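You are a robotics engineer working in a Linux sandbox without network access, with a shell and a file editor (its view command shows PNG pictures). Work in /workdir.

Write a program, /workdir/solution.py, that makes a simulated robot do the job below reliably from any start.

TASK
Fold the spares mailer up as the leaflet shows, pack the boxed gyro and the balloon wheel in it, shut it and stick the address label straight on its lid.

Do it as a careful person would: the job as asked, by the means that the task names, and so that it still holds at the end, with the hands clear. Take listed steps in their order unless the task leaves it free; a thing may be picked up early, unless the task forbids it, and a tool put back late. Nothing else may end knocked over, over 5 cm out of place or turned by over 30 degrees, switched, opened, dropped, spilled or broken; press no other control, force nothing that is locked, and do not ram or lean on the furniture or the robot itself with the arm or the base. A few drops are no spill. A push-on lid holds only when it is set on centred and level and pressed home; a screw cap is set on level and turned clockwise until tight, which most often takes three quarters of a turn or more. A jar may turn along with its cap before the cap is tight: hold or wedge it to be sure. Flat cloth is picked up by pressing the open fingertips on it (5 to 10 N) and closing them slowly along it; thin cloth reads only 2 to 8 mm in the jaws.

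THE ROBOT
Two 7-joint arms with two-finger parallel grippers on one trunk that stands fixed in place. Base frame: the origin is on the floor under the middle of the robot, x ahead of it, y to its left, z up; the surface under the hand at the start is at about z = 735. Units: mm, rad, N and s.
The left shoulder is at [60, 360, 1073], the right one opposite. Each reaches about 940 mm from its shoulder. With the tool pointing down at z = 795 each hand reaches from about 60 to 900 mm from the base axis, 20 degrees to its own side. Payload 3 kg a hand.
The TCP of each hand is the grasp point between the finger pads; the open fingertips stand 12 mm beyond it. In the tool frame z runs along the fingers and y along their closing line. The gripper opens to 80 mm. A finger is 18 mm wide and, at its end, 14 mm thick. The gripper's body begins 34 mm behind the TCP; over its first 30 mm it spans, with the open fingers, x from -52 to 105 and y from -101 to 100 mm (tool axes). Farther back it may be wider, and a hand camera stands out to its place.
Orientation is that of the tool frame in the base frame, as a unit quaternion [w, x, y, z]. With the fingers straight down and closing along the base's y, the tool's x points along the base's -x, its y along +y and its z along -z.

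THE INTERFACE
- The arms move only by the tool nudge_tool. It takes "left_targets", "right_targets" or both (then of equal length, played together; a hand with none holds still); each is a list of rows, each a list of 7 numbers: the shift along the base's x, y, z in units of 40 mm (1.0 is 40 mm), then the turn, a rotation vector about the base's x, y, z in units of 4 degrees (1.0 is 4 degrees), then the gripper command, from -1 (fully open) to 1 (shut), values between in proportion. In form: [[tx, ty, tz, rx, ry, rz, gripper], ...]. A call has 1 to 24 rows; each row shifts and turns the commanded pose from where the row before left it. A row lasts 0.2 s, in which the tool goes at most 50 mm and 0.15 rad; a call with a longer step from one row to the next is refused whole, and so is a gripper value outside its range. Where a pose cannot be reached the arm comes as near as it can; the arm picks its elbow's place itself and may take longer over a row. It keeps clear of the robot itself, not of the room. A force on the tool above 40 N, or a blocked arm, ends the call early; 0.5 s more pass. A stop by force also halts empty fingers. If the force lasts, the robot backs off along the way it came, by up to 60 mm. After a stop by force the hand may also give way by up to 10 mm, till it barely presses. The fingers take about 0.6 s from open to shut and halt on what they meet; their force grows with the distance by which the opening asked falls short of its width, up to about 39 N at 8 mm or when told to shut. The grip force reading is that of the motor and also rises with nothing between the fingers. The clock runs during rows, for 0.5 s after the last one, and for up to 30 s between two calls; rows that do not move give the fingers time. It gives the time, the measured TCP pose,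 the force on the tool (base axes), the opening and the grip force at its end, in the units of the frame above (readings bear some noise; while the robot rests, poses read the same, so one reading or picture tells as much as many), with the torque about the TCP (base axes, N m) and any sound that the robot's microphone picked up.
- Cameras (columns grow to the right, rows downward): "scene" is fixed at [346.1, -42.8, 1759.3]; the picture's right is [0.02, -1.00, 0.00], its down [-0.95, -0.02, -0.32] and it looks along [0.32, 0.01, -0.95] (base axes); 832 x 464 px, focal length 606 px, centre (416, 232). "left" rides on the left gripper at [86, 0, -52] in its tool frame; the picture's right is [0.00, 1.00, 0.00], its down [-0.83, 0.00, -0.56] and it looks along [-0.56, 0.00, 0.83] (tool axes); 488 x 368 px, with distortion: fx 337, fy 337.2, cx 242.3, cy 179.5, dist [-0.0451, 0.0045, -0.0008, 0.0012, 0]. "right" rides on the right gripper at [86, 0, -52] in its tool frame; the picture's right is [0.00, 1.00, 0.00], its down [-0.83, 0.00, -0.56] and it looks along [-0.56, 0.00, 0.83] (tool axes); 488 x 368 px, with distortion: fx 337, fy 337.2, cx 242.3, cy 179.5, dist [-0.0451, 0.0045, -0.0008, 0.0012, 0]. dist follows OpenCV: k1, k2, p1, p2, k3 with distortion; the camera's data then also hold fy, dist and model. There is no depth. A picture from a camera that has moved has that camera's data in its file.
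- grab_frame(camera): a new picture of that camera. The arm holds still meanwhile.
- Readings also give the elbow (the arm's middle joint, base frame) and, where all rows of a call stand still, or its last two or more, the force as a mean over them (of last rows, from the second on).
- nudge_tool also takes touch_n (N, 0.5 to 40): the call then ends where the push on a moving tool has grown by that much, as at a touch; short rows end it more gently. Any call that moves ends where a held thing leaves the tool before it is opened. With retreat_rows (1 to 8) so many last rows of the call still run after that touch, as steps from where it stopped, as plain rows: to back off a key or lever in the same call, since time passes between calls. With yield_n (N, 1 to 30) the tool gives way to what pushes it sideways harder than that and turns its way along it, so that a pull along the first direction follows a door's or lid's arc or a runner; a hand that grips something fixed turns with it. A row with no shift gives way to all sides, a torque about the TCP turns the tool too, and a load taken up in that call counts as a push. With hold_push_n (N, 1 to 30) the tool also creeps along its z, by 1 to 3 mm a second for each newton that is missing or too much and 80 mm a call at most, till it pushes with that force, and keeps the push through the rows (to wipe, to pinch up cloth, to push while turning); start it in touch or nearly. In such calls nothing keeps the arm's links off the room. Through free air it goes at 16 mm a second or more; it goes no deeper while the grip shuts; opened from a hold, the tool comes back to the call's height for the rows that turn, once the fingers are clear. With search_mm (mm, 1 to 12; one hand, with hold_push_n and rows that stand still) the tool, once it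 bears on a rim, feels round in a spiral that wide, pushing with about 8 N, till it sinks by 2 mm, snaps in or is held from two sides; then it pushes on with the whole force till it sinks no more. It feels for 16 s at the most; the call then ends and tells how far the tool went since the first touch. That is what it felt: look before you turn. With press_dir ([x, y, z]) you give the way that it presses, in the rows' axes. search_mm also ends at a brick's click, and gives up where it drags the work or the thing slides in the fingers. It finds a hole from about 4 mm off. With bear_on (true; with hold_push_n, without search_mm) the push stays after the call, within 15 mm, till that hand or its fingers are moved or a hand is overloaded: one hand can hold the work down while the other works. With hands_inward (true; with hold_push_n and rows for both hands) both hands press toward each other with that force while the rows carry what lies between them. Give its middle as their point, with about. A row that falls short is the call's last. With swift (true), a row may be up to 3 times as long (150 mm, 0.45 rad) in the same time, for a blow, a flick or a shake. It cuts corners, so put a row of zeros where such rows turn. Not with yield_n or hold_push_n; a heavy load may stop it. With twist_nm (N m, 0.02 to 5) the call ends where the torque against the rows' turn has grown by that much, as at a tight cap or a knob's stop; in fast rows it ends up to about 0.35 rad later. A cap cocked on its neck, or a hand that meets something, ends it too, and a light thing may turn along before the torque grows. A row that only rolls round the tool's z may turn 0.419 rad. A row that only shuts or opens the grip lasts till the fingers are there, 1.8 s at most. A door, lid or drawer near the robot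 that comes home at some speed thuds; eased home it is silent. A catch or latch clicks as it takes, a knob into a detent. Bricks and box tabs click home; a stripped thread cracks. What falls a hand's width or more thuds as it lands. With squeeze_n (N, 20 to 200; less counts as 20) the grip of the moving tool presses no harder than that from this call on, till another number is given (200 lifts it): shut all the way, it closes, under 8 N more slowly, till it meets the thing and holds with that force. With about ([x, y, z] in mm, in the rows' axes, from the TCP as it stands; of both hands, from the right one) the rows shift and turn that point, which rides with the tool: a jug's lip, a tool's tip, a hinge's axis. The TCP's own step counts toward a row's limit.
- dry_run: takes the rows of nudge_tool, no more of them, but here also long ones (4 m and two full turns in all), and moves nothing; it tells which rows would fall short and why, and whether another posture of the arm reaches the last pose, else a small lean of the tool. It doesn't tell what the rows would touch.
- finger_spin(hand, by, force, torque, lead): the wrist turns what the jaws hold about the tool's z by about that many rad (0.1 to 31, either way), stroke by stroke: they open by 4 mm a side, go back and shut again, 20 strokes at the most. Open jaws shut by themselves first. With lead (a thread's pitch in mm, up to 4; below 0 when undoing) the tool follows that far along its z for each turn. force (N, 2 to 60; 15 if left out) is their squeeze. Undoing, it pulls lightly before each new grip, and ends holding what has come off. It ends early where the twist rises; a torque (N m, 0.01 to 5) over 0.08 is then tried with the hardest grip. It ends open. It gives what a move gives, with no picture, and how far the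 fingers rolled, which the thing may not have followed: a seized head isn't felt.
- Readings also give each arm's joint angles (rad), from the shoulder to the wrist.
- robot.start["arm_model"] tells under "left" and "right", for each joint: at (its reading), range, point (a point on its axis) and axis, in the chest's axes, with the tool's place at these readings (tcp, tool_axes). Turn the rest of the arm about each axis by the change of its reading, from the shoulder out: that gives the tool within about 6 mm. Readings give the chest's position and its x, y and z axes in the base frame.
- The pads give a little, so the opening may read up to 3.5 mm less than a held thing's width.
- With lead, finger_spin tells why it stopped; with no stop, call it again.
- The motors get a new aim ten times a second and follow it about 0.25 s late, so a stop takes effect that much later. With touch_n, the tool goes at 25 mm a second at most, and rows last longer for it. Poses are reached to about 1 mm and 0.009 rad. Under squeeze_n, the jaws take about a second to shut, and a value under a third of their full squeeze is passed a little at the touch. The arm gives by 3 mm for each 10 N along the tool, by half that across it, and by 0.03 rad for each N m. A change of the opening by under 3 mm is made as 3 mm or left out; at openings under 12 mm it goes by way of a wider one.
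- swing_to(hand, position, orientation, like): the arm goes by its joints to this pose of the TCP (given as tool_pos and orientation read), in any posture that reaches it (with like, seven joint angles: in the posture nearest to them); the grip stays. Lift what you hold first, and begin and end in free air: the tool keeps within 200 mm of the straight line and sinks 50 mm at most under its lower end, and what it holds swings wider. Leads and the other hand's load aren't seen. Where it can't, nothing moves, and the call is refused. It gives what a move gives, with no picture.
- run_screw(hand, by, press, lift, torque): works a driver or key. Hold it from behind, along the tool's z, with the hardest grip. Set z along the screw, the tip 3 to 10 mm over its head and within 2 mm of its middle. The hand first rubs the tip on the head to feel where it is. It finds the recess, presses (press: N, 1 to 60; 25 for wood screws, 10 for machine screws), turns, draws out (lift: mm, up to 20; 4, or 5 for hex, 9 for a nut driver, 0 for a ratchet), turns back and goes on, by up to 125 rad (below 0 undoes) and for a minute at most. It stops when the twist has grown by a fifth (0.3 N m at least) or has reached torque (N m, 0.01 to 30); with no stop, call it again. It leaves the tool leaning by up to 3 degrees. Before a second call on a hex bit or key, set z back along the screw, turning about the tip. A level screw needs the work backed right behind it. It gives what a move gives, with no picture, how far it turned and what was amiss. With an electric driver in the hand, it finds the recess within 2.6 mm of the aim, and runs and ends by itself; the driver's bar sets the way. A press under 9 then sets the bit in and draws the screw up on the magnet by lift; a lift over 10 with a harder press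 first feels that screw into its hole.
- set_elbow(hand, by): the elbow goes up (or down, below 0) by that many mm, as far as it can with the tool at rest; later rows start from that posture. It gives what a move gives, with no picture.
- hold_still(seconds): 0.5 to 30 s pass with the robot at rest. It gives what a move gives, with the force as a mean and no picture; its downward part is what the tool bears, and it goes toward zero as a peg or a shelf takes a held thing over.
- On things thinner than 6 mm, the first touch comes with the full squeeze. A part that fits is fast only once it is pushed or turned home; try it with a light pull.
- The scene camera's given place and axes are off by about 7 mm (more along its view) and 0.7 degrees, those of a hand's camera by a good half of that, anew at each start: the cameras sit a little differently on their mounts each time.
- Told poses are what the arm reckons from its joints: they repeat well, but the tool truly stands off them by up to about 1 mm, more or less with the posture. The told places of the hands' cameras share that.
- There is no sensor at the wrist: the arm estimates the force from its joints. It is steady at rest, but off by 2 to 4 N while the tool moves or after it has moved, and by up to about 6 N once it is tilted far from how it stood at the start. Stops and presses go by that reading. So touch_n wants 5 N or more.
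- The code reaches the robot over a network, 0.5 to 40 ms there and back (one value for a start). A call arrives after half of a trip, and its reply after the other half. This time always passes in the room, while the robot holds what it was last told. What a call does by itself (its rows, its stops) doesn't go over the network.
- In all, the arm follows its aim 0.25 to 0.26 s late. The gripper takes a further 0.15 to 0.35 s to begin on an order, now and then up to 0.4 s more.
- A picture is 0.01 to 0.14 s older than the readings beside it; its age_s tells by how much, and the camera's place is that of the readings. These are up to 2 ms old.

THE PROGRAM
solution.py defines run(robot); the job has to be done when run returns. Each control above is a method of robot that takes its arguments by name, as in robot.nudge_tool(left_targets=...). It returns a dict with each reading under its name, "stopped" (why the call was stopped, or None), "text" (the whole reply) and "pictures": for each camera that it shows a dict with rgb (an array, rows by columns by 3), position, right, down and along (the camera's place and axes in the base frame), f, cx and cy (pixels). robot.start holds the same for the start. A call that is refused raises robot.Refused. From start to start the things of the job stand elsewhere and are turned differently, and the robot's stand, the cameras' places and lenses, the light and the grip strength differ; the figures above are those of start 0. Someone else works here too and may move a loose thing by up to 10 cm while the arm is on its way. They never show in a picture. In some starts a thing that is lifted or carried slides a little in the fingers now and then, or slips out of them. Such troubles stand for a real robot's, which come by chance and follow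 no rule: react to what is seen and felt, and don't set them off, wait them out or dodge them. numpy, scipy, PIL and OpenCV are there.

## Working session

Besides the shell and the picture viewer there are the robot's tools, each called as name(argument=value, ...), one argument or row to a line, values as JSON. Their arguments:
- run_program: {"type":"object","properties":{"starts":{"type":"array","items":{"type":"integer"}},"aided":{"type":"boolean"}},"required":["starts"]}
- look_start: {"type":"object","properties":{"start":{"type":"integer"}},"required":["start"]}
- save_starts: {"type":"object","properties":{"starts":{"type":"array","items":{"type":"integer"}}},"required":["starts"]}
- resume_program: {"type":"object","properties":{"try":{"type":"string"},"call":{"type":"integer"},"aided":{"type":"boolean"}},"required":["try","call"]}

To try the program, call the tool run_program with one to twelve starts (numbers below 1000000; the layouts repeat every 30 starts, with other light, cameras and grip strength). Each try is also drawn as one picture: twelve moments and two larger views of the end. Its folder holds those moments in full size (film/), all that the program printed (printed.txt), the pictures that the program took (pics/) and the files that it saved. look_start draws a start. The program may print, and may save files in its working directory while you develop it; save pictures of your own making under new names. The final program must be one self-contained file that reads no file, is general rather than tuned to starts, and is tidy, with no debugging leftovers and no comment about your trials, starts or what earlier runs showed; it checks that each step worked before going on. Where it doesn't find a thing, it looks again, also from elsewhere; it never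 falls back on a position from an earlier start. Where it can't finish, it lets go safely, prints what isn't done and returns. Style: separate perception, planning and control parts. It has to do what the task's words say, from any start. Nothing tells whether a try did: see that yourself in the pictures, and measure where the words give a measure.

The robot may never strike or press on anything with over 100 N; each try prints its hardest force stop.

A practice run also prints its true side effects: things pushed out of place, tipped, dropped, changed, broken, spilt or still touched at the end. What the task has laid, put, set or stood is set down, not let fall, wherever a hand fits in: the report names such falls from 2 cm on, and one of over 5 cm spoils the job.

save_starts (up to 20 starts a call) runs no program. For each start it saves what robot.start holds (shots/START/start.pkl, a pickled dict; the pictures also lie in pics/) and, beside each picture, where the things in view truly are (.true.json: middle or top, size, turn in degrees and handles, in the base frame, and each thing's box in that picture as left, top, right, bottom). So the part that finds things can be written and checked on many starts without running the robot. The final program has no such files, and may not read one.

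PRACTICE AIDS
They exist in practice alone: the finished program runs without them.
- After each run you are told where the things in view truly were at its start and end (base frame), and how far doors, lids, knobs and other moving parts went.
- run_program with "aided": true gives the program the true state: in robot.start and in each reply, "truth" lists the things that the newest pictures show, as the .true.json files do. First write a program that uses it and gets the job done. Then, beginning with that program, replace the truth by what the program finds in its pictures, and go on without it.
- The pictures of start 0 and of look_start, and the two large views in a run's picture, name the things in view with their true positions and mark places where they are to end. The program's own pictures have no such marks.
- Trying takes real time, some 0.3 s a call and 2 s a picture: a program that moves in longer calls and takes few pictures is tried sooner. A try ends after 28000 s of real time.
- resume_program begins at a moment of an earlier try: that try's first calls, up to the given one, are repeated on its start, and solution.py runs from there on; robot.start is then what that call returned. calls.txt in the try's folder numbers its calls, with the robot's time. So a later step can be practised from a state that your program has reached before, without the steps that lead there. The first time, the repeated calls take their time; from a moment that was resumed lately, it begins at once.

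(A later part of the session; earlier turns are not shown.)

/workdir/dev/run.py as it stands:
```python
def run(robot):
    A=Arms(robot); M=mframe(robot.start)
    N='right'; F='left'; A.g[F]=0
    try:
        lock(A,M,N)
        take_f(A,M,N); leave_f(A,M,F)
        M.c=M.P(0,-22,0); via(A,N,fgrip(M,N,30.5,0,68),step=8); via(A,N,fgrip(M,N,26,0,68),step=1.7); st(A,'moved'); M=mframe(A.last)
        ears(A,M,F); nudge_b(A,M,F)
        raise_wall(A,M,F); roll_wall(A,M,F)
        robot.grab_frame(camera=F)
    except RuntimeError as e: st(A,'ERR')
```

```bash
cd /workdir && cat mk.sh && cat dev/lib0.py dev/lib1.py
```

```text
cd /workdir; cat dev/lib0.py dev/lib1.py dev/lib2.py dev/run.py > solution.py; python -m py_compile solution.py
import numpy as np, cv2, math, pickle, json, re
from scipy.spatial.transform import Rotation as Rot, Slerp
np.set_printoptions(precision=1, suppress=True, linewidth=200)
DOWN = np.array([[-1.,0,0],[0,1,0],[0,0,-1]])
def rv(axis, deg): 
    a=np.array(axis,float); return Rot.from_rotvec(a/np.linalg.norm(a)*math.radians(deg)).as_matrix()
def Rx(d): return rv([1,0,0],d)
def Ry(d): return rv([0,1,0],d)
def Rz(d): return rv([0,0,1],d)
def q2m(q): return Rot.from_quat([q[1],q[2],q[3],q[0]]).as_matrix()
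def m2q(m):
    q=Rot.from_matrix(m).as_quat(); return [float(q[3]),float(q[0]),float(q[1]),float(q[2])]
HANDS=('left','right')
class Arms:
    def __init__(s, robot):
        s.r=robot; s.last=robot.start; s.n=0
        s.p={h:np.array(s.last[h+'_tool_pos'],float) for h in HANDS}
        s.R={h:q2m(s.last[h+'_orientation']) for h in HANDS}
        s.g={h:s.last[h+'_gripper_width'] for h in HANDS}
    def meas(s,h): return np.array(s.last[h+'_tool_pos'],float), q2m(s.last[h+'_orientation'])
    def sync(s,h): s.p[h],s.R[h]=s.meas(h)
    def rows(s,h,poses):
        out=[];p,R=s.p[h],s.R[h]
        for (p2,R2,g) in poses:
            out.append([float(v) for v in np.r_[(p2-p)/40, np.degrees(Rot.from_matrix(R2@R.T).as_rotvec())/4, np.clip(1-g/40,-1,1)]])
            p,R=p2,R2
        return out
    def line(s,a,b,n):
        sl=Slerp([0,1],Rot.from_matrix([a[1],b[1]]))
        return [(a[0]+(b[0]-a[0])*t, sl(t).as_matrix(), b[2]) for t in np.arange(1,n+1)/n]
    def count(s,a,b,step=40,turn=7):
        return max(1,math.ceil(np.linalg.norm(b[0]-a[0])/step), math.ceil(np.degrees(Rot.from_matrix(b[1]@a[1].T).magnitude())/turn))
    def play(s,paths,**kw):
        n=len(next(iter(paths.values()))); i=0
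        while i<n:
            args={h+'_targets':s.rows(h,paths[h][i:i+24]) for h in paths}
            s.last=s.r.nudge_tool(**args,**kw)
            if s.last.get('sound'): print('SOUND',s.last['sound'])
            for h in paths: s.p[h],s.R[h],s.g[h]=paths[h][i:i+24][-1]
            why=s.last['stopped']
            if not why:
                if any(np.linalg.norm(s.meas(h)[0]-s.p[h])>22 for h in paths):
                    print('SHORT',s.last['text'][-300:]); s.report('short'); raise RuntimeError('short')
                i+=24; continue
            print('STOPPED',why[:70])
            if 'touch_n' not in kw and 'left the tool' not in why: s.report('stop'); raise RuntimeError('stop')
            for h in HANDS: s.sync(h)
            if 'left the tool' not in why: break
            row=re.search(r'row (\d+)',why); i+=max(1,int(row.group(1))-1) if row else 24
            if i>=n: i=n-1
        return s.last
    def move(s,step=40,turn=7,n=None,left=None,right=None,**kw):
        T={}
        for h,t in (('left',left),('right',right)):
            if t is not None:
                t=list(t)+[None]*(3-len(t))
                T[h]=(s.p[h] if t[0] is None else np.array(t[0],float), s.R[h] if t[1] is None else t[1], s.g[h] if t[2] is None else t[2])
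        n=n or max(s.count((s.p[h],s.R[h]),T[h],step,turn) for h in T)
        return s.play({h:s.line((s.p[h],s.R[h]),T[h],n) for h in T},**kw)
    def report(s,tag=''):
        for h in HANDS:
            p,R=s.meas(h)
            print(tag,h,'p',p,'err',p-s.p[h],'aerr %.1f'%np.degrees(Rot.from_matrix(R@s.R[h].T).magnitude()),'F',s.last[h+'_wrist_force'],'w',s.last[h+'_gripper_width'],'q',s.last[h+'_joint angles'])
SHORT={'front wall':'F','back wall':'B','lid':'lid','left front ear':'LFe','right front ear':'RFe','left back ear':'LBe','right back ear':'RBe','left outer wall':'Lo','left wall top':'Lt','left inner wall':'Li','right outer wall':'Ro','right wall top':'Rt','right inner wall':'Ri','left lid wing':'Lw','right lid wing':'Rw'}
def things(r): return {t['name']:t for t in r.get('truth',[])}
def tr(r,tag=''):
    T=things(r); m=T.get('spares mailer')
    s=' '.join('%s=%.0f'%(SHORT.get(n[14:],n[14:]),t['now']) for n,t in sorted(T.items()) if 'now' in t)
    print(tag,(m['centre'],m['yaw'],m['tilt']) if m else None,'|',s, '|', r.get('sound',''))
class Frame:
    def __init__(s,c,yaw): s.c=np.array([c[0],c[1],748.5]); s.R=Rz(yaw)
    def P(s,*p): return s.c+s.R@np.array(p,float)
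def mframe(r):
    m=things(r)['spares mailer']; return Frame(m['centre'],m['yaw']+90)
SIDE={'left':1,'right':-1}
OTHER={'left':'right','right':'left'}
def sind(a): return math.sin(math.radians(a))
def cosd(a): return math.cos(math.radians(a))
def pose(M,h,at,psi=0,back=0,out=0,g=0,pt=(0,0,12)):
    """at: (u, v toward own side, z) of the tool point pt=(toward camera, toward own side at psi 0, along)"""
    s=SIDE[h]; R=M.R@Rx(-s*out)@Ry(back)@Rz(-s*psi)@DOWN
    return (M.P(at[0],s*at[1],at[2])-R@np.array([pt[0],s*pt[1],pt[2]],float),R,g)
def fs(A): return ' '.join('%s F%s e%s'%(h[0],np.round(A.last[h+'_wrist_force']).astype(int).tolist(),np.round(A.meas(h)[0]-A.p[h]).astype(int).tolist()) for h in HANDS)
def st(A,tag):
    T=things(A.last); m=T.get('spares mailer')
    s=' '.join('%s=%.0f'%(SHORT.get(n[14:],n[14:]),t['now']) for n,t in sorted(T.items()) if 'now' in t and abs(t['now'])>1.5)
    print('%s t%.0f'%(tag,A.last['clock']),('%s y%g t%g'%([int(x) for x in m['centre']],m['yaw']+90,m['tilt'])) if m else None,'|',s,'|',fs(A),A.last.get('sound') or '')
def hold(A,s):
    A.last=A.r.hold_still(seconds=s)
    if A.last.get('sound'): print('SOUND',A.last['sound'])
def via(A,h,*poses,step=45,turn=8,**kw):
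    cur=(A.p[h],A.R[h]); path=[]
    for p in poses:
        path+=A.line(cur,p,A.count(cur,p,step,turn)); cur=p
    return A.play({h:path},**kw)
def both(A,L,R,step=45,turn=8,**kw):
    out={h:[] for h in HANDS}; cur={h:(A.p[h],A.R[h]) for h in HANDS}
    for l,r in zip(L,R):
        T={'left':l,'right':r}; n=max(A.count(cur[h],T[h],step,turn) for h in HANDS)
        for h in HANDS: out[h]+=A.line(cur[h],T[h],n); cur[h]=T[h]
    return A.play(out,**kw)
def duo(A,paths,**kw): return both(A,paths['left'],paths['right'],**kw)
def p0(A,M,push=35):
    P=lambda u,z:{h:pose(M,h,(u,190,z),psi=-90) for h in HANDS}
    seq=lambda *a:{h:[p[h] for p in a] for h in HANDS}
    duo(A,seq(P(74,120),P(74,15)))
    duo(A,seq(P(74,-0.4),P(65.6-push,-0.4)),step=6); st(A,'pushed')
    duo(A,seq(P(70-push,0),P(70-push,100)))
def p1(A,M,back,front,top=103):
    B=lambda z:pose(M,back,(101,60,z),180,25,10,0,(7,-10,12))
    duo(A,{back:[pose(M,back,(90,150,120),60,0,0,0),B(60),B(6)],
           front:[pose(M,front,(-120,120,120),0,-10,0,0),pose(M,front,(-135,75,60),0,-24,0,0),pose(M,front,(-119,75,0),0,-24,0,0,(-9,0,-18))]})
    via(A,back,B(-6),step=2); st(A,'hold')
    def at(a):
        out=np.clip((a-20)/2,0,20)
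        if a<66: return pose(M,front,(56.5-170.5*cosd(a),75,170.5*sind(a)),0,-24,out,0,(-9,0,-10))
        return pose(M,front,(56.5-148*cosd(a)-1.5,75,148*sind(a)),0,-24,out,0,(-9,0,12))
    via(A,front,*[at(a) for a in (0,2,4,7,10,14,20)],step=8); st(A,'lift20')
    via(A,front,*[at(a) for a in range(30,81,10)]); st(A,'lift80')
    via(A,front,*[at(a) for a in (90,top)]); st(A,'top'); hold(A,5); st(A,'dwell')
    via(A,front,*[at(a) for a in (90,80,70,60,50,45)]); st(A,'back')
def tipdown(A,M,back,front):
    T=lambda u,z:pose(M,front,(u,40,z),0,-5,0,0)
    duo(A,{back:[pose(M,back,(110,70,40),180,15,10,0),pose(M,back,(150,120,200),180,0,0,0),pose(M,back,(205,160,205),165,0,0,80)],
           front:[pose(M,front,(-100,75,90),0,-15,10,0),T(-115,175),T(-40,175)]})
    via(A,front,*[T(56.5-150*cosd(a),150*sind(a)+4) for a in (60,50,40,30,20,10,3)],step=20); st(A,'down')
    via(A,front,pose(M,front,(-80,20,50),0,-10,0,80))
def overfold(A,M,back,front,uh=-48,top=140):
    Hd=lambda z:pose(M,front,(uh,0,z),0,-20,0,80,(7,0,12))
    def B(u,z,lean,psi=180,v=99): return pose(M,back,(u,v,z),psi,lean,10,80,(-9,46,12))
    duo(A,{front:[Hd(20),Hd(6)],back:[B(228,170,0,160,105),B(228,40,0,160,105)]})
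    via(A,front,Hd(-7),step=2); st(A,'hold')
    def at(a,r=46): return B(56.5+r*cosd(a)+1.5*sind(a),r*sind(a)-1.5*cosd(a),25)
    via(A,back,B(195,35,5,170),B(150,35,18),step=25); st(A,'b150')
    via(A,back,B(100,42,25),at(80),at(90),step=20); st(A,'b90')
    via(A,back,at(100),at(110),at(120),step=6); st(A,'b120')
    for a in range(135,181,7):
        via(A,back,at(a),step=4); st(A,'b%d'%a)
        if np.linalg.norm(A.last[back+'_wrist_force'])>19: break
    hold(A,10); st(A,'dwell')
    via(A,back,at(125),at(110),at(90),B(110,50,20),B(160,80,10),step=20); st(A,'free')
def base_hold(A,M,h,v0=125):
    Hd=lambda z:pose(M,h,(3,v0,z),-12,0,0,80)
    via(A,h,Hd(40),Hd(5)); via(A,h,Hd(-11),step=2.5); st(A,'hold')
def f_at(M,h,a,lean=-24,c=30):
    if a<90+lean: return pose(M,h,(-56.5-57.5*cosd(a),c,57.5*sind(a)),0,lean,0,80,(-9,0,12-np.interp(a,(20,60),(22,12))))
    return pose(M,h,(-56.5-46*cosd(a)-1.5*sind(a),c,46*sind(a)-1.5*cosd(a)),0,lean,0,80,(-9,0,12))
def fold_f(A,M,h,top=140):
    via(A,h,pose(M,h,(-140,30,40),0,-24,0,80),pose(M,h,(-119,30,0),0,-24,0,80,(-9,0,-18)))
    via(A,h,*[f_at(M,h,a) for a in (0,5,10,20,30,45,60,75,90)],step=8); st(A,'f90')
    via(A,h,*[f_at(M,h,a) for a in (110,125)],step=6); st(A,'f125')
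    for a in range(135,181,7):
        via(A,h,f_at(M,h,a),step=4); st(A,'f%d'%a)
        if np.linalg.norm(A.last[h+'_wrist_force'])>19: break
    hold(A,10); st(A,'dwell')
    via(A,h,*[f_at(M,h,a) for a in (120,100,80)],pose(M,h,(-95,70,45),0,-20,0,80),step=20); st(A,'ffree')
def fe_at(M,h,e,r=40):
    return pose(M,h,(-60+r*sind(e)-1.5*cosd(e),95+r*cosd(e)+1.5*sind(e),30),0,-10,0,80,(np.interp(e,(80,100),(-9,9)),-53,12))
def be_at(M,h,e,r=42):
    return pose(M,h,(60-r*sind(e)+1.5*cosd(e),95+r*cosd(e)+1.5*sind(e),44-e/12),0,np.interp(e,(30,100),(-30,-20)),0,80,(np.interp(e,(80,100),(9,-9)),-53,2))
def shift(P,M,h,d): return (P[0]+M.R@np.array([d[0],SIDE[h]*d[1],d[2]]),P[1],P[2])
def ears(A,M,h,top=130):
    via(A,h,shift(fe_at(M,h,0),M,h,(-20,0,10)),*[fe_at(M,h,e) for e in range(0,top+1,13)],step=30); st(A,'fe'); hold(A,2)
    via(A,h,*[fe_at(M,h,e) for e in (110,90,70)],shift(fe_at(M,h,70),M,h,(10,52,0)),step=30); st(A,'fe free')
    b=be_at(M,h,0)
    via(A,h,shift(b,M,h,(-30,26,0)),shift(b,M,h,(5,26,0)),shift(b,M,h,(5,0,0)),step=30); st(A,'be in')
    via(A,h,*[be_at(M,h,e) for e in range(0,top+1,13)],step=30); st(A,'be'); hold(A,2)
    via(A,h,*[be_at(M,h,e) for e in (110,90,70)],shift(be_at(M,h,70),M,h,(-10,40,0)),step=30); st(A,'be free')
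def swap1(A,M,back,front):
    duo(A,{back:[pose(M,back,(175,160,260),180,0,0,80),pose(M,back,(100,170,250),90,0,0,80),pose(M,back,(-5,150,220),-12,0,0,80),pose(M,back,(0,130,120),-12,0,0,80)],
           front:[pose(M,front,(-45,10,30),0,-20,0,80),pose(M,front,(-100,40,50),0,-24,0,40),pose(M,front,(-140,55,50),0,-24,0,40),pose(M,front,(-140,55,40),0,-24,0,40)]})
def w_at(M,h,v,z,out,g,off=13,u=0): return pose(M,h,(u,v,z),0,0,out,g,(0,-(g/2+off),12))
def snap(A,h):
    A.r.grab_frame(camera=h)
def raise_wall(A,M,h):
    via(A,h,w_at(M,h,160,70,0,0),w_at(M,h,227,60,0,0),w_at(M,h,227,4,0,0))
    via(A,h,w_at(M,h,227,-2.5,0,0),w_at(M,h,217,-2.5,0,0),step=3); st(A,'edge')
    W=lambda v,z,l,g=0:w_at(M,h,v,z,l,g)
    via(A,h,W(216.5,3,0),W(215,10,8),W(212.5,19,16),step=5); st(A,'w19')
    via(A,h,W(207,29,22),W(200,36,25),step=5); st(A,'w36')
    via(A,h,W(178,38,25),step=5); st(A,'w38')
    via(A,h,W(170,52,25),step=5); st(A,'w52')
    via(A,h,W(158,70,25),step=8); st(A,'w70'); snap(A,h)
    via(A,h,W(140,86,25),step=8); st(A,'w86')
    via(A,h,W(120,97,25),step=8); st(A,'w97')
    via(A,h,W(120,97,25,80),W(97,103,25,80),step=8); st(A,'w90')
def roll_wall(A,M,h):
    via(A,h,*[w_at(M,h,95+46*cosd(a),61+46*sind(a),25,np.interp(a,(130,165),(80,60))) for a in (105,120,135,150,165)],step=8); st(A,'r165'); snap(A,h)
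    via(A,h,w_at(M,h,50,59,25,55,0),step=5); st(A,'r180'); snap(A,h)
    via(A,h,w_at(M,h,53,38,20,49.5,0),step=4); st(A,'r210'); snap(A,h)
    via(A,h,w_at(M,h,68,24,8,32,0),step=4); st(A,'r240'); snap(A,h)
    via(A,h,w_at(M,h,80,22,0,20,0),w_at(M,h,89.5,22,0,10,0),step=3); st(A,'r270'); snap(A,h)
def ang(A,n):
    t=things(A.last).get('spares mailer '+n); return t and t['now']
```

```bash
cd /workdir && cat dev/lib2.py dev/run.py
```

```text
def overfold(A,M,back,front,uh=-48,goal=150):
    Hd=lambda z:pose(M,front,(uh,0,z),0,-20,0,80,(7,0,12))
    def B(u,z,lean,psi=180,v=99,out=10): return pose(M,back,(u,v,z),psi,lean,out,80,(-9,46,12))
    duo(A,{front:[Hd(20),Hd(6)],back:[B(228,170,0,160,105),B(228,40,0,160,105)]})
    via(A,front,Hd(-9),step=2); st(A,'hold')
    def at(a,r=46): return B(56.5+r*cosd(a)+1.5*sind(a),r*sind(a)-1.5*cosd(a),25,180,np.interp(a,(100,125),(99,78)),np.interp(a,(105,135),(10,2)))
    via(A,back,B(195,35,5,170),B(150,35,18),B(100,42,25),at(80),at(90),step=22); st(A,'b90')
    via(A,back,at(100),at(110),at(120),at(135),step=6); st(A,'b135')
    for a in range(145,181,5):
        via(A,back,at(a),step=3); hold(A,1); st(A,'b%d'%a)
        if (ang(A,'back wall') or 0)>goal-2 or np.linalg.norm(A.last[back+'_wrist_force'])>27: break
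    hold(A,9); st(A,'dwell')
    via(A,back,at(135),at(125),at(110),at(95),step=12);via(A,back,B(110,50,20),B(160,80,10),step=20); st(A,'free')
def fp_at(M,h,a,g=44,v=80): return pose(M,h,(-56.5-57.5*cosd(a),v,57.5*sind(a)),90,-24,0,g,(0,-g/2,0))
def fgrip(M,h,z,g,v=80): return pose(M,h,(-56.5+z*0.03,v,z),90,2,0,g)
def shift(P,M,h,d): return (P[0]+M.R@np.array([d[0],SIDE[h]*d[1],d[2]]),P[1],P[2])
def swap1(A,M,back,front):
    f=fp_at(M,front,0)
    duo(A,{back:[pose(M,back,(175,160,260),180,0,0,80),pose(M,back,(100,190,250),90,0,0,80),pose(M,back,(-10,150,220),-12,0,0,80),pose(M,back,(-10,100,120),-12,0,0,80)],
           front:[pose(M,front,(-50,10,30),0,-20,0,80),pose(M,front,(-110,80,60),20,-24,0,44),shift(f,M,front,(-15,0,60)),shift(f,M,front,(-8,0,30))]})
def pinch_f(A,M,h):
    via(A,h,shift(fp_at(M,h,0),M,h,(-6,0,0)))
    via(A,h,*[fp_at(M,h,a) for a in (0,5,10,20,30,45,60,70)],step=8); st(A,'f70')
    via(A,h,fgrip(M,h,30,44),step=8); via(A,h,fgrip(M,h,30,0)); st(A,'pinch')
    via(A,h,fgrip(M,h,26,0),step=2); st(A,'press')
def be1_at(M,h,u,v,g=80,up=0): return pose(M,h,(u,v,np.interp(u,(30,97),(22,30))),90,np.interp(u,(50,97),(0,-11)),30,g,(0,g/2,12+up))
def be_at(M,h,e,r=42,z=None):
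    z=z or np.interp(e,(20,70,100,150),(34,32,22,12)); lean=np.interp(e,(20,90),(-30,-22))
    along=np.interp(e,(70,95),(0,12))
    return pose(M,h,(58-r*sind(e)+1.5*cosd(e),95+r*cosd(e)+1.5*sind(e),z+(12-along)*0.85),0,lean,0,80,(np.interp(e,(80,100),(9,-9)),-53,along))
def fe_at(M,h,e,r=35):
    return pose(M,h,(-56.5+r*sind(e)-1.5*cosd(e),95+r*cosd(e)+1.5*sind(e),25),0,np.interp(e,(70,110),(-8,4)),0,80,(np.interp(e,(80,100),(-9,9)),-53,12))
def ears(A,M,h,top=158):
    via(A,h,be1_at(M,h,97,150,80,70),be1_at(M,h,97,138),step=30); st(A,'be1 in')
    via(A,h,be1_at(M,h,55,137),be1_at(M,h,55,137,50),be1_at(M,h,55,137,50),be1_at(M,h,55,137,50),be1_at(M,h,20,134,50),step=15); st(A,'be1')
    b=be_at(M,h,8)
    via(A,h,be1_at(M,h,35,137,50),be1_at(M,h,40,150,50,45),shift(b,M,h,(-25,40,25)),shift(b,M,h,(0,25,0)),b,step=30); st(A,'be in')
    via(A,h,*[be_at(M,h,e) for e in (25,40,55,70,80,90,100)],step=20); st(A,'be100')
    via(A,h,*[be_at(M,h,e) for e in np.linspace(100,top,6)[1:]],step=8); st(A,'be'); hold(A,6); st(A,'dwell')
    ears2(A,M,h,top)
def ears2(A,M,h,top=158):
    via(A,h,*[be_at(M,h,e,z=12) for e in (140,125,110,95)],shift(be_at(M,h,95,z=12),M,h,(-5,25,0)),step=12); st(A,'be free')
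    via(A,h,shift(be_at(M,h,70),M,h,(-10,40,10))); ears3(A,M,h,top)
def ears3(A,M,h,top=158):
    via(A,h,shift(fe_at(M,h,0),M,h,(40,35,55)))
    via(A,h,shift(fe_at(M,h,0),M,h,(20,35,0)),shift(fe_at(M,h,0),M,h,(-8,35,0)),shift(fe_at(M,h,0),M,h,(-8,0,0)),step=30)
    via(A,h,*[fe_at(M,h,e) for e in np.linspace(0,top,13)],step=20); st(A,'fe'); hold(A,6); st(A,'dwell')
    via(A,h,*[fe_at(M,h,e) for e in (140,125,110,95,80,70)],shift(fe_at(M,h,70),M,h,(10,30,10)),step=20); st(A,'fe free')
def base_hold(A,M,h,v0=85):
    Hd=lambda z:pose(M,h,(-10,v0,z),-12,0,0,80)
    via(A,h,Hd(40),Hd(5)); via(A,h,Hd(-11),step=2.5); st(A,'hold')
def roll_wall(A,M,h):
    via(A,h,*[w_at(M,h,95+46*cosd(a),61+46*sind(a),25,np.interp(a,(130,165),(80,60))) for a in (105,120,135,150,165)],w_at(M,h,50,59,25,55,0),step=10); st(A,'r180')
    via(A,h,w_at(M,h,53,38,20,49.5,0),w_at(M,h,68,24,8,32,0),step=5); st(A,'r240')
    via(A,h,w_at(M,h,80,22,0,20,0),w_at(M,h,87,22,0,14,0),step=3); st(A,'r270')
    W=lambda z,g:pose(M,h,(0,94.5,z),0,0,0,g)
    for z in (14,10,7,4):
        via(A,h,W(z,14),step=1.5); st(A,'z%d'%z)
        if A.last[h+'_wrist_force'][2]>27 or A.last.get('sound'): break
    via(A,h,W(z,0)); hold(A,1); st(A,'shut'); print(A.last[h+'_gripper_width'])
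    via(A,h,W(z,30)); st(A,'open')
    via(A,h,W(30,80),W(90,80)); st(A,'up'); snap(A,h)
def raise_wall(A,M,h):
    W=lambda v,z,l,g=0:w_at(M,h,v,z,l,g)
    via(A,h,W(160,70,0),W(227,60,0),W(227,4,0))
    via(A,h,W(227,-2,0),W(217,-2,0),step=1.7)
    via(A,h,W(216.5,3,0),W(215,10,8),W(212.5,19,16),W(207,29,22),W(200,36,25),W(178,38,25),W(170,52,25),step=5); st(A,'w52')
    via(A,h,W(158,70,25),W(140,86,25),W(120,97,25),step=10)
    via(A,h,W(120,97,25,80),W(97,103,25,80),step=8); st(A,'w90')
def nudge_b(A,M,h):
    T=lambda u,z:pose(M,h,(u,93,z),0,-15,0,0,(9,0,12))
    via(A,h,T(34,80),T(39,64)); via(A,h,T(38,56.5),T(26,51.5),T(22,51.5),step=2); st(A,'nudged')
    via(A,h,T(21,62),step=4); via(A,h,T(0,85)); st(A,'off')
def roll_wall(A,M,h):
    via(A,h,*[w_at(M,h,95+46*cosd(a),61+46*sind(a),25,np.interp(a,(130,165),(80,60))) for a in (105,120,135,150,165)],w_at(M,h,50,59,25,55,0),step=10); st(A,'r180')
    via(A,h,w_at(M,h,53,38,20,49.5,0),w_at(M,h,68,24,8,32,0),step=5); st(A,'r240'); lock(A,M,h)
def lock(A,M,h):
    W=lambda z,g,v=94.5:pose(M,h,(0,v,z),0,0,0,g)
    via(A,h,W(20,22,90),step=2); via(A,h,W(20,0,93),W(20,0)); hold(A,1.5); st(A,'pinch %.1f'%A.last[h+'_gripper_width'])
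    via(A,h,W(4,0),step=1.7); st(A,'press')
    via(A,h,W(4,30)); st(A,'open')
    via(A,h,W(0,30),step=1.5); st(A,'home')
    via(A,h,W(25,30),W(70,60)); st(A,'up')
def take_f(A,M,h,v=68):
    via(A,h,pose(M,h,(-15,130,95),0,0,0,40),pose(M,h,(-60,140,95),90,0,0,40),fgrip(M,h,80,40,v),fgrip(M,h,30,40,v))
    via(A,h,fgrip(M,h,30,0,v)); st(A,'take f')
def leave_f(A,M,h,v=80):
    via(A,h,fgrip(M,h,27,40,v)); via(A,h,fgrip(M,h,80,40,v),pose(M,h,(-50,190,90),90,0,25,80))
def run(robot):
    A=Arms(robot); M=mframe(robot.start)
    N='right'; F='left'; A.g[F]=0
    try:
        lock(A,M,N)
        take_f(A,M,N); leave_f(A,M,F)
        M.c=M.P(0,-22,0); via(A,N,fgrip(M,N,30.5,0,68),step=8); via(A,N,fgrip(M,N,26,0,68),step=1.7); st(A,'moved'); M=mframe(A.last)
        ears(A,M,F); nudge_b(A,M,F)
        raise_wall(A,M,F); roll_wall(A,M,F)
        robot.grab_frame(camera=F)
    except RuntimeError as e: st(A,'ERR')
```

```bash
cd /workdir && cat dev/model.py dev/chk.py dev/t1.py dev/cam.py dev/mont.py; ls dev runs
```

```text
import numpy as np, cv2, pickle, math
from scipy.spatial import ConvexHull, cKDTree
from scipy.spatial.transform import Rotation as Rot
from lib0 import Rx,Ry,Rz,DOWN,rv
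AM=pickle.load(open('/workdir/shots/0/start.pkl','rb'))['arm_model']
CH=np.array([0,0,1073.])
def fk(h,q):
    m=AM[h];R=np.eye(3);t=np.zeros(3);ax=[];pt=[]
    for i in range(7):
        a=np.array(m['axis'][i]);a=a/np.linalg.norm(a);p=np.array(m['point'][i])
        ax.append(R@a);pt.append(R@p+t+CH)
        Q=Rot.from_rotvec(a*(q[i]-m['at'][i])).as_matrix()
        t=R@(p-Q@p)+t;R=R@Q
    return R@np.array(m['tcp'])+t+CH,R@np.array(m['tool_axes']).T,np.array(ax),np.array(pt)
def ik(h,p,R,q=None,it=60):
    m=AM[h];lo,hi=np.array(m['range']).T;q=np.array(m['at'] if q is None else q,float)
    for k in range(it):
        P,Q,ax,pt=fk(h,q)
        e=np.r_[(p-P)/300,Rot.from_matrix(R@Q.T).as_rotvec()]
        J=np.r_[np.cross(ax,P-pt).T/300,ax.T]
        Ji=J.T@np.linalg.inv(J@J.T+1e-3*np.eye(6))
        g=-0.1*np.array([0,0,1,0,0,0,0])*q+0.3*(np.maximum(0,lo+0.3-q)-np.maximum(0,q-hi+0.3))
        d=Ji@e+(np.eye(7)-Ji@J)@g*(k<it-8)
        q=np.clip(q+d*min(1,0.3/(np.abs(d).max()+1e-9)),lo,hi)
    P,Q,ax,pt=fk(h,q)
    return q,np.linalg.norm(p-P)+300*Rot.from_matrix(R@Q.T).magnitude(),np.minimum(q-lo,hi-q)
def box(x,y,z): return np.array([[a,b,c] for a in x for b in y for c in z],float)
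def cyl(a,b,r,n=12):
    a,b=np.array(a,float),np.array(b,float);d=(b-a)/np.linalg.norm(b-a);e=np.cross(d,[0.3,0.5,0.8]);e/=np.linalg.norm(e);f=np.cross(d,e)
    return np.array([c+r*(e*math.cos(t)+f*math.sin(t)) for c in (a,b) for t in np.arange(n)*2*math.pi/n])
def hand_parts(g):
    P={}
    for s,n in ((1,'+'),(-1,'-')):
        o=g/2
        P['tip'+n]=box((-9,9),(s*o,s*(o+14)),(-6,12))
        P['fin'+n]=np.r_[box((-9,9),(s*(o+9),s*(o+14)),(-6,)),box((-11,11),(s*(o+10),s*(o+26)),(-23,-34))]
    P['body']=np.r_[box((-19,19),(-95,95),(-34,)),box((-23,23),(-101,101),(-46,-100)),box((-31,31),(-35,35),(-75,-100)),box((-20,20),(-92,92),(-112,))]
    P['block']=box((-52,-28),(-18,18),(-83,-45))
    P['cam']=np.array([[x,y,z] for x,z in ((94,-47),(111,-68),(92,-81),(73,-61)) for y in (-14,14)],float)
    P['brk']=cyl((25,0,-94),(85,0,-70),5,6)
    P['l7']=cyl((0,0,-100),(0,0,-200),45)
    P['grip']=box((-25,25),(30,92),(-160,-112))
    P['cable']=box((-8,8),(-100,-40),(-128,-100))
    return P
def hand(p,R,g,h=None,q=None):
    P={k:v@R.T+p for k,v in hand_parts(g).items()}
    if h is not None:
        _,_,ax,pt=fk(h,q)
        w=pt[5];top=p-R[:,2]*210
        P['l6']=cyl(p-R[:,2]*200,p-R[:,2]*262,48)
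        P['wrist']=cyl(w-ax[5]*50,w+ax[5]*50,52)
        d=(pt[4]-pt[3]);P['fore']=cyl(w,pt[3],55)
    return P
def extr(poly): return np.array([[u,v,z] for u,v in poly for z in (-1.5,1.5)],float)
def mir(poly): return poly+[(u,-v) for u,v in poly[::-1]]
def hinge(pv,ax,a):
    R=rv(ax,a) if abs(a)>1e-9 else np.eye(3);pv=np.array(pv,float);T=np.eye(4);T[:3,:3]=R;T[:3,3]=pv-R@pv;return T
def mailer(**a):
    g=lambda k:a.get(k,0);T={'base':hinge((56.5,0,0),(0,1,0),g('pitch'))@hinge((0,98*np.sign(g('roll')),0),(-1,0,0),g('roll'))};S={'base':mir([(-56.5,98),(56.5,98)])}
    T['F']=T['base']@hinge((-56.5,0,0),(0,1,0),g('F'));S['F']=mir([(-56.5,96),(-114,96)])
    T['B']=T['base']@hinge((56.5,0,0),(0,-1,0),g('B'));S['B']=mir([(56.5,96),(114,96)])
    T['lid']=T['B']@hinge((114,0,0),(0,-1,0),g('lid'));S['lid']=mir([(114,87),(224,87)])
    T['tuck']=T['lid']@hinge((224,0,0),(0,-1,0),g('tuck'));S['tuck']=mir([(224,83),(260,83),(272,77),(278,62)])
    for s,n in ((1,'L'),(-1,'R')):
        H=lambda v,k:hinge((0,s*v,0),(s,0,0),g(n+k))
        for w,t in (('F',-1),('B',1)):
            T[n+w+'e']=T[w]@H(95,w+'e');S[n+w+'e']=[(t*u,s*v) for u,v in ((59,95),(59,145),(63,149),(97,149),(111,125),(113,95))]
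        T[n+'o']=T['base']@H(98,'o');S[n+'o']=[(-58,s*98),(58,s*98),(58,s*156),(-58,s*156)]
        T[n+'t']=T[n+'o']@H(156,'t');S[n+'t']=[(-54,s*156),(54,s*156),(54,s*163),(-54,s*163)]
        T[n+'i']=T[n+'t']@H(163,'i');S[n+'i']=[(-54,s*163),(54,s*163),(51,s*220),(-51,s*220)]
        T[n+'w']=T['lid']@H(87,'w');S[n+'w']=[(u,s*v) for u,v in ((117,87),(120,101),(130,114),(145,127),(164,137),(197,137),(217,87))]
    return {k:extr(S[k])@T[k][:3,:3].T+T[k][:3,3] for k in S},T
def room(du=0):
    return {'board':box((-117+du,283+du),(-450,450),(-13.5,-1.5)),'table':box((-127+du,500),(-600,600),(-40,-13.5)),
            'feeder':box((65+du,183+du),(-405,-285),(-1.5,73.5)),'label':box((41+du,131+du),(-378,-312),(73.4,74))}
def gap(A,B):
    """separating-axis clearance of two convex point sets (lower bound; negative = overlap)"""
    if (A.min(0)-B.max(0)).max()>25 or (B.min(0)-A.max(0)).max()>25: return 25
    D=(A[:,None]-B[None]).reshape(-1,3);return float(ConvexHull(D).equations[:,3].max())
def clear(A,B,lim=8,skip=()):
    out=[(round(gap(a,b),1),i,j) for i,a in A.items() for j,b in B.items() if not any((i.startswith(s) and j==t) for s,t in skip)]
    return sorted(o for o in out if o[0]<lim)
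def draw(groups,view,size=(520,420),scale=1.1,centre=(0,0,70)):
    az,el=view;a,e=math.radians(az),math.radians(el)
    d=np.array([math.cos(a)*math.cos(e),math.sin(a)*math.cos(e),-math.sin(e)]);r=np.array([math.sin(a),-math.cos(a),0]);dn=np.cross(d,r)
    W,H=size;im=np.full((H,W,3),255,np.uint8);Z=np.full((H,W),1e9);ID=np.zeros((H,W),int);k=0
    for P,col in groups:
        for V in P.values():
            k+=1;S=(V-centre)@np.array([r,dn,d]).T*scale+[W/2,H/2,0];hl=ConvexHull(S)
            for tri,eq in zip(hl.simplices,hl.equations):
                if eq[2]>-1e-3: continue
                m=np.zeros((H,W),np.uint8);cv2.fillConvexPoly(m,np.round(S[tri,:2]*8).astype(np.int32),1,8,3);y,x=np.nonzero(m)
                z=np.clip(-(eq[0]*x+eq[1]*y+eq[3])/eq[2],S[tri,2].min(),S[tri,2].max());ok=z<Z[y,x]
                Z[y[ok],x[ok]]=z[ok];ID[y[ok],x[ok]]=k;im[y[ok],x[ok]]=np.array(col)*(0.65-0.3*eq[2]-0.12*eq[1]).clip(0,1)
    im[1:,1:][(ID[1:,1:]!=ID[:-1,1:])|(ID[1:,1:]!=ID[1:,:-1])]=0
    return im
from model import *
exec(open('/workdir/dev/lib0.py').read()); exec(open('/workdir/dev/lib1.py').read()); exec(open('/workdir/dev/lib2.py').read())
M0=Frame((0,0),0); M0.c[:]=0
def hp(h,P,c=None):
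    if c is None: return hand(*P)
    C=np.array([c[0],c[1],748.5]); q=None
    q0=np.array(AM[h]['at']); R0=fk(h,q0)[1]
    q=None
    for t in np.linspace(0.1,1,10):
        rot=Rot.from_matrix(P[1]@DOWN.T).as_rotvec()
        if rot[2]*SIDE[h]>2.2: rot=rot*(1-2*np.pi/np.linalg.norm(rot))
        q,e,m=ik(h,P[0]+C,Rot.from_rotvec(rot*t).as_matrix()@DOWN,q,it=25)
    print('ik err %.0f margin %.2f q%d'%(e,m.min(),m.argmin()+1))
    return {k:v-C for k,v in hand(P[0]+C,P[1],P[2],h,q).items()}
def show(scenes,views=((0,35),(90,5)),out='../tmp/b.png',**kw):
    rows=[np.hstack([draw(g,v,**kw) for v in views]) for g in scenes]
    cv2.imwrite(out,np.vstack(rows)[...,::-1])
CARD=(210,170,120);LC=(200,200,255);RC=(255,200,200)
from chk import *
h='right';o='left'
H=hand(*fgrip(M0,o,26,3))
base=dict(F=90,B=89,lid=-23)
def c(tag,P,**a):
    m=mailer(**{**base,**a})[0]; hh=hand(*P)
    print(tag,[(x,i,j) for x,i,j in clear(hh,{**m,**room(24)},12)][:6],[(x,i,j) for x,i,j in clear(hh,H,20)][:2])
for a,e in (((93,150,80,70),-33),((93,144,80,35),-33),((93,138),-33),((75,138),-20),((55,137),3),((55,137,50),3),((20,134,50),50),((40,150,50,45),25)): c('be1 %s'%(a,),be1_at(M0,h,*a),RBe=e)
c('be8',be_at(M0,h,8),RBe=20)
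H=hand(*fgrip(M0,o,30,44))
c('hold',pose(M0,h,(-3,85,0),-12,0,0,80),RBe=-30)
import numpy as np, cv2
def project(c,P):
    d=np.asarray(P,float)-c['position']
    z=d@c['along'];x=d@c['right']/z;y=d@c['down']/z
    if c.get('dist') is not None:
        k1,k2,p1,p2,k3=c['dist'];r2=np.minimum(x*x+y*y,2.5);k=1+k1*r2+k2*r2**2+k3*r2**3
        x,y=x*k+2*p1*x*y+p2*(r2+2*x*x),y*k+p1*(r2+2*y*y)+2*p2*x*y
    u=np.stack([c['cx']+c['f']*x,c['cy']+c.get('fy',c['f'])*y],-1)
    u[z<1]=-1e4
    return u
def rectify(c,x0,x1,y0,y1,z,s):
    X,Y=np.meshgrid(np.arange(x1,x0,-1/s),np.arange(y1,y0,-1/s),indexing='ij')
    u=project(c,np.stack([X,Y,X*0+z],-1)).astype(np.float32)
    return cv2.remap(c['rgb'],u[...,0],u[...,1],cv2.INTER_CUBIC)
import sys,cv2,numpy as np
# usage: mont.py out cols scale files...
out,cols,sc=sys.argv[1],int(sys.argv[2]),float(sys.argv[3])
ims=[]
for f in sys.argv[4:]:
    im=cv2.imread(f); im=cv2.resize(im,None,fx=sc,fy=sc,interpolation=cv2.INTER_CUBIC if sc>1 else cv2.INTER_AREA)
    cv2.putText(im,f.split('/')[-1][:-4],(5,18),0,0.6,(0,255,255),2); ims.append(im)
H=max(i.shape[0] for i in ims);W=max(i.shape[1] for i in ims)
ims=[np.pad(i,((0,H-i.shape[0]),(0,W-i.shape[1]),(0,0))) for i in ims]
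while len(ims)%cols: ims.append(ims[0]*0)
cv2.imwrite(out,np.vstack([np.hstack(ims[i:i+cols]) for i in range(0,len(ims),cols)]))
dev:
cam.py
chk.py
ikscan.py
lib0.py
lib1.py
lib2.py
model.py
mont.py
run.py
t1.py

runs:
002_start1
005_start0
006_start4
007_start0
008_start4
009_start4
010_start4
011_start4
012_start4
013_start4
014_start4
015_start4
016_start4
017_start4
018_start4
019_start4
020_start4
021_start4
022_start4
023_start4
024_start0
025_start0
026_start0
027_start0
028_start0
029_start0
030_start0
031_start0
032_start0
033_start0
034_start0
035_start0
036_start0
037_start0
038_start0
039_start0
040_start0
041_start0
042_start0
043_start0
044_start0
```

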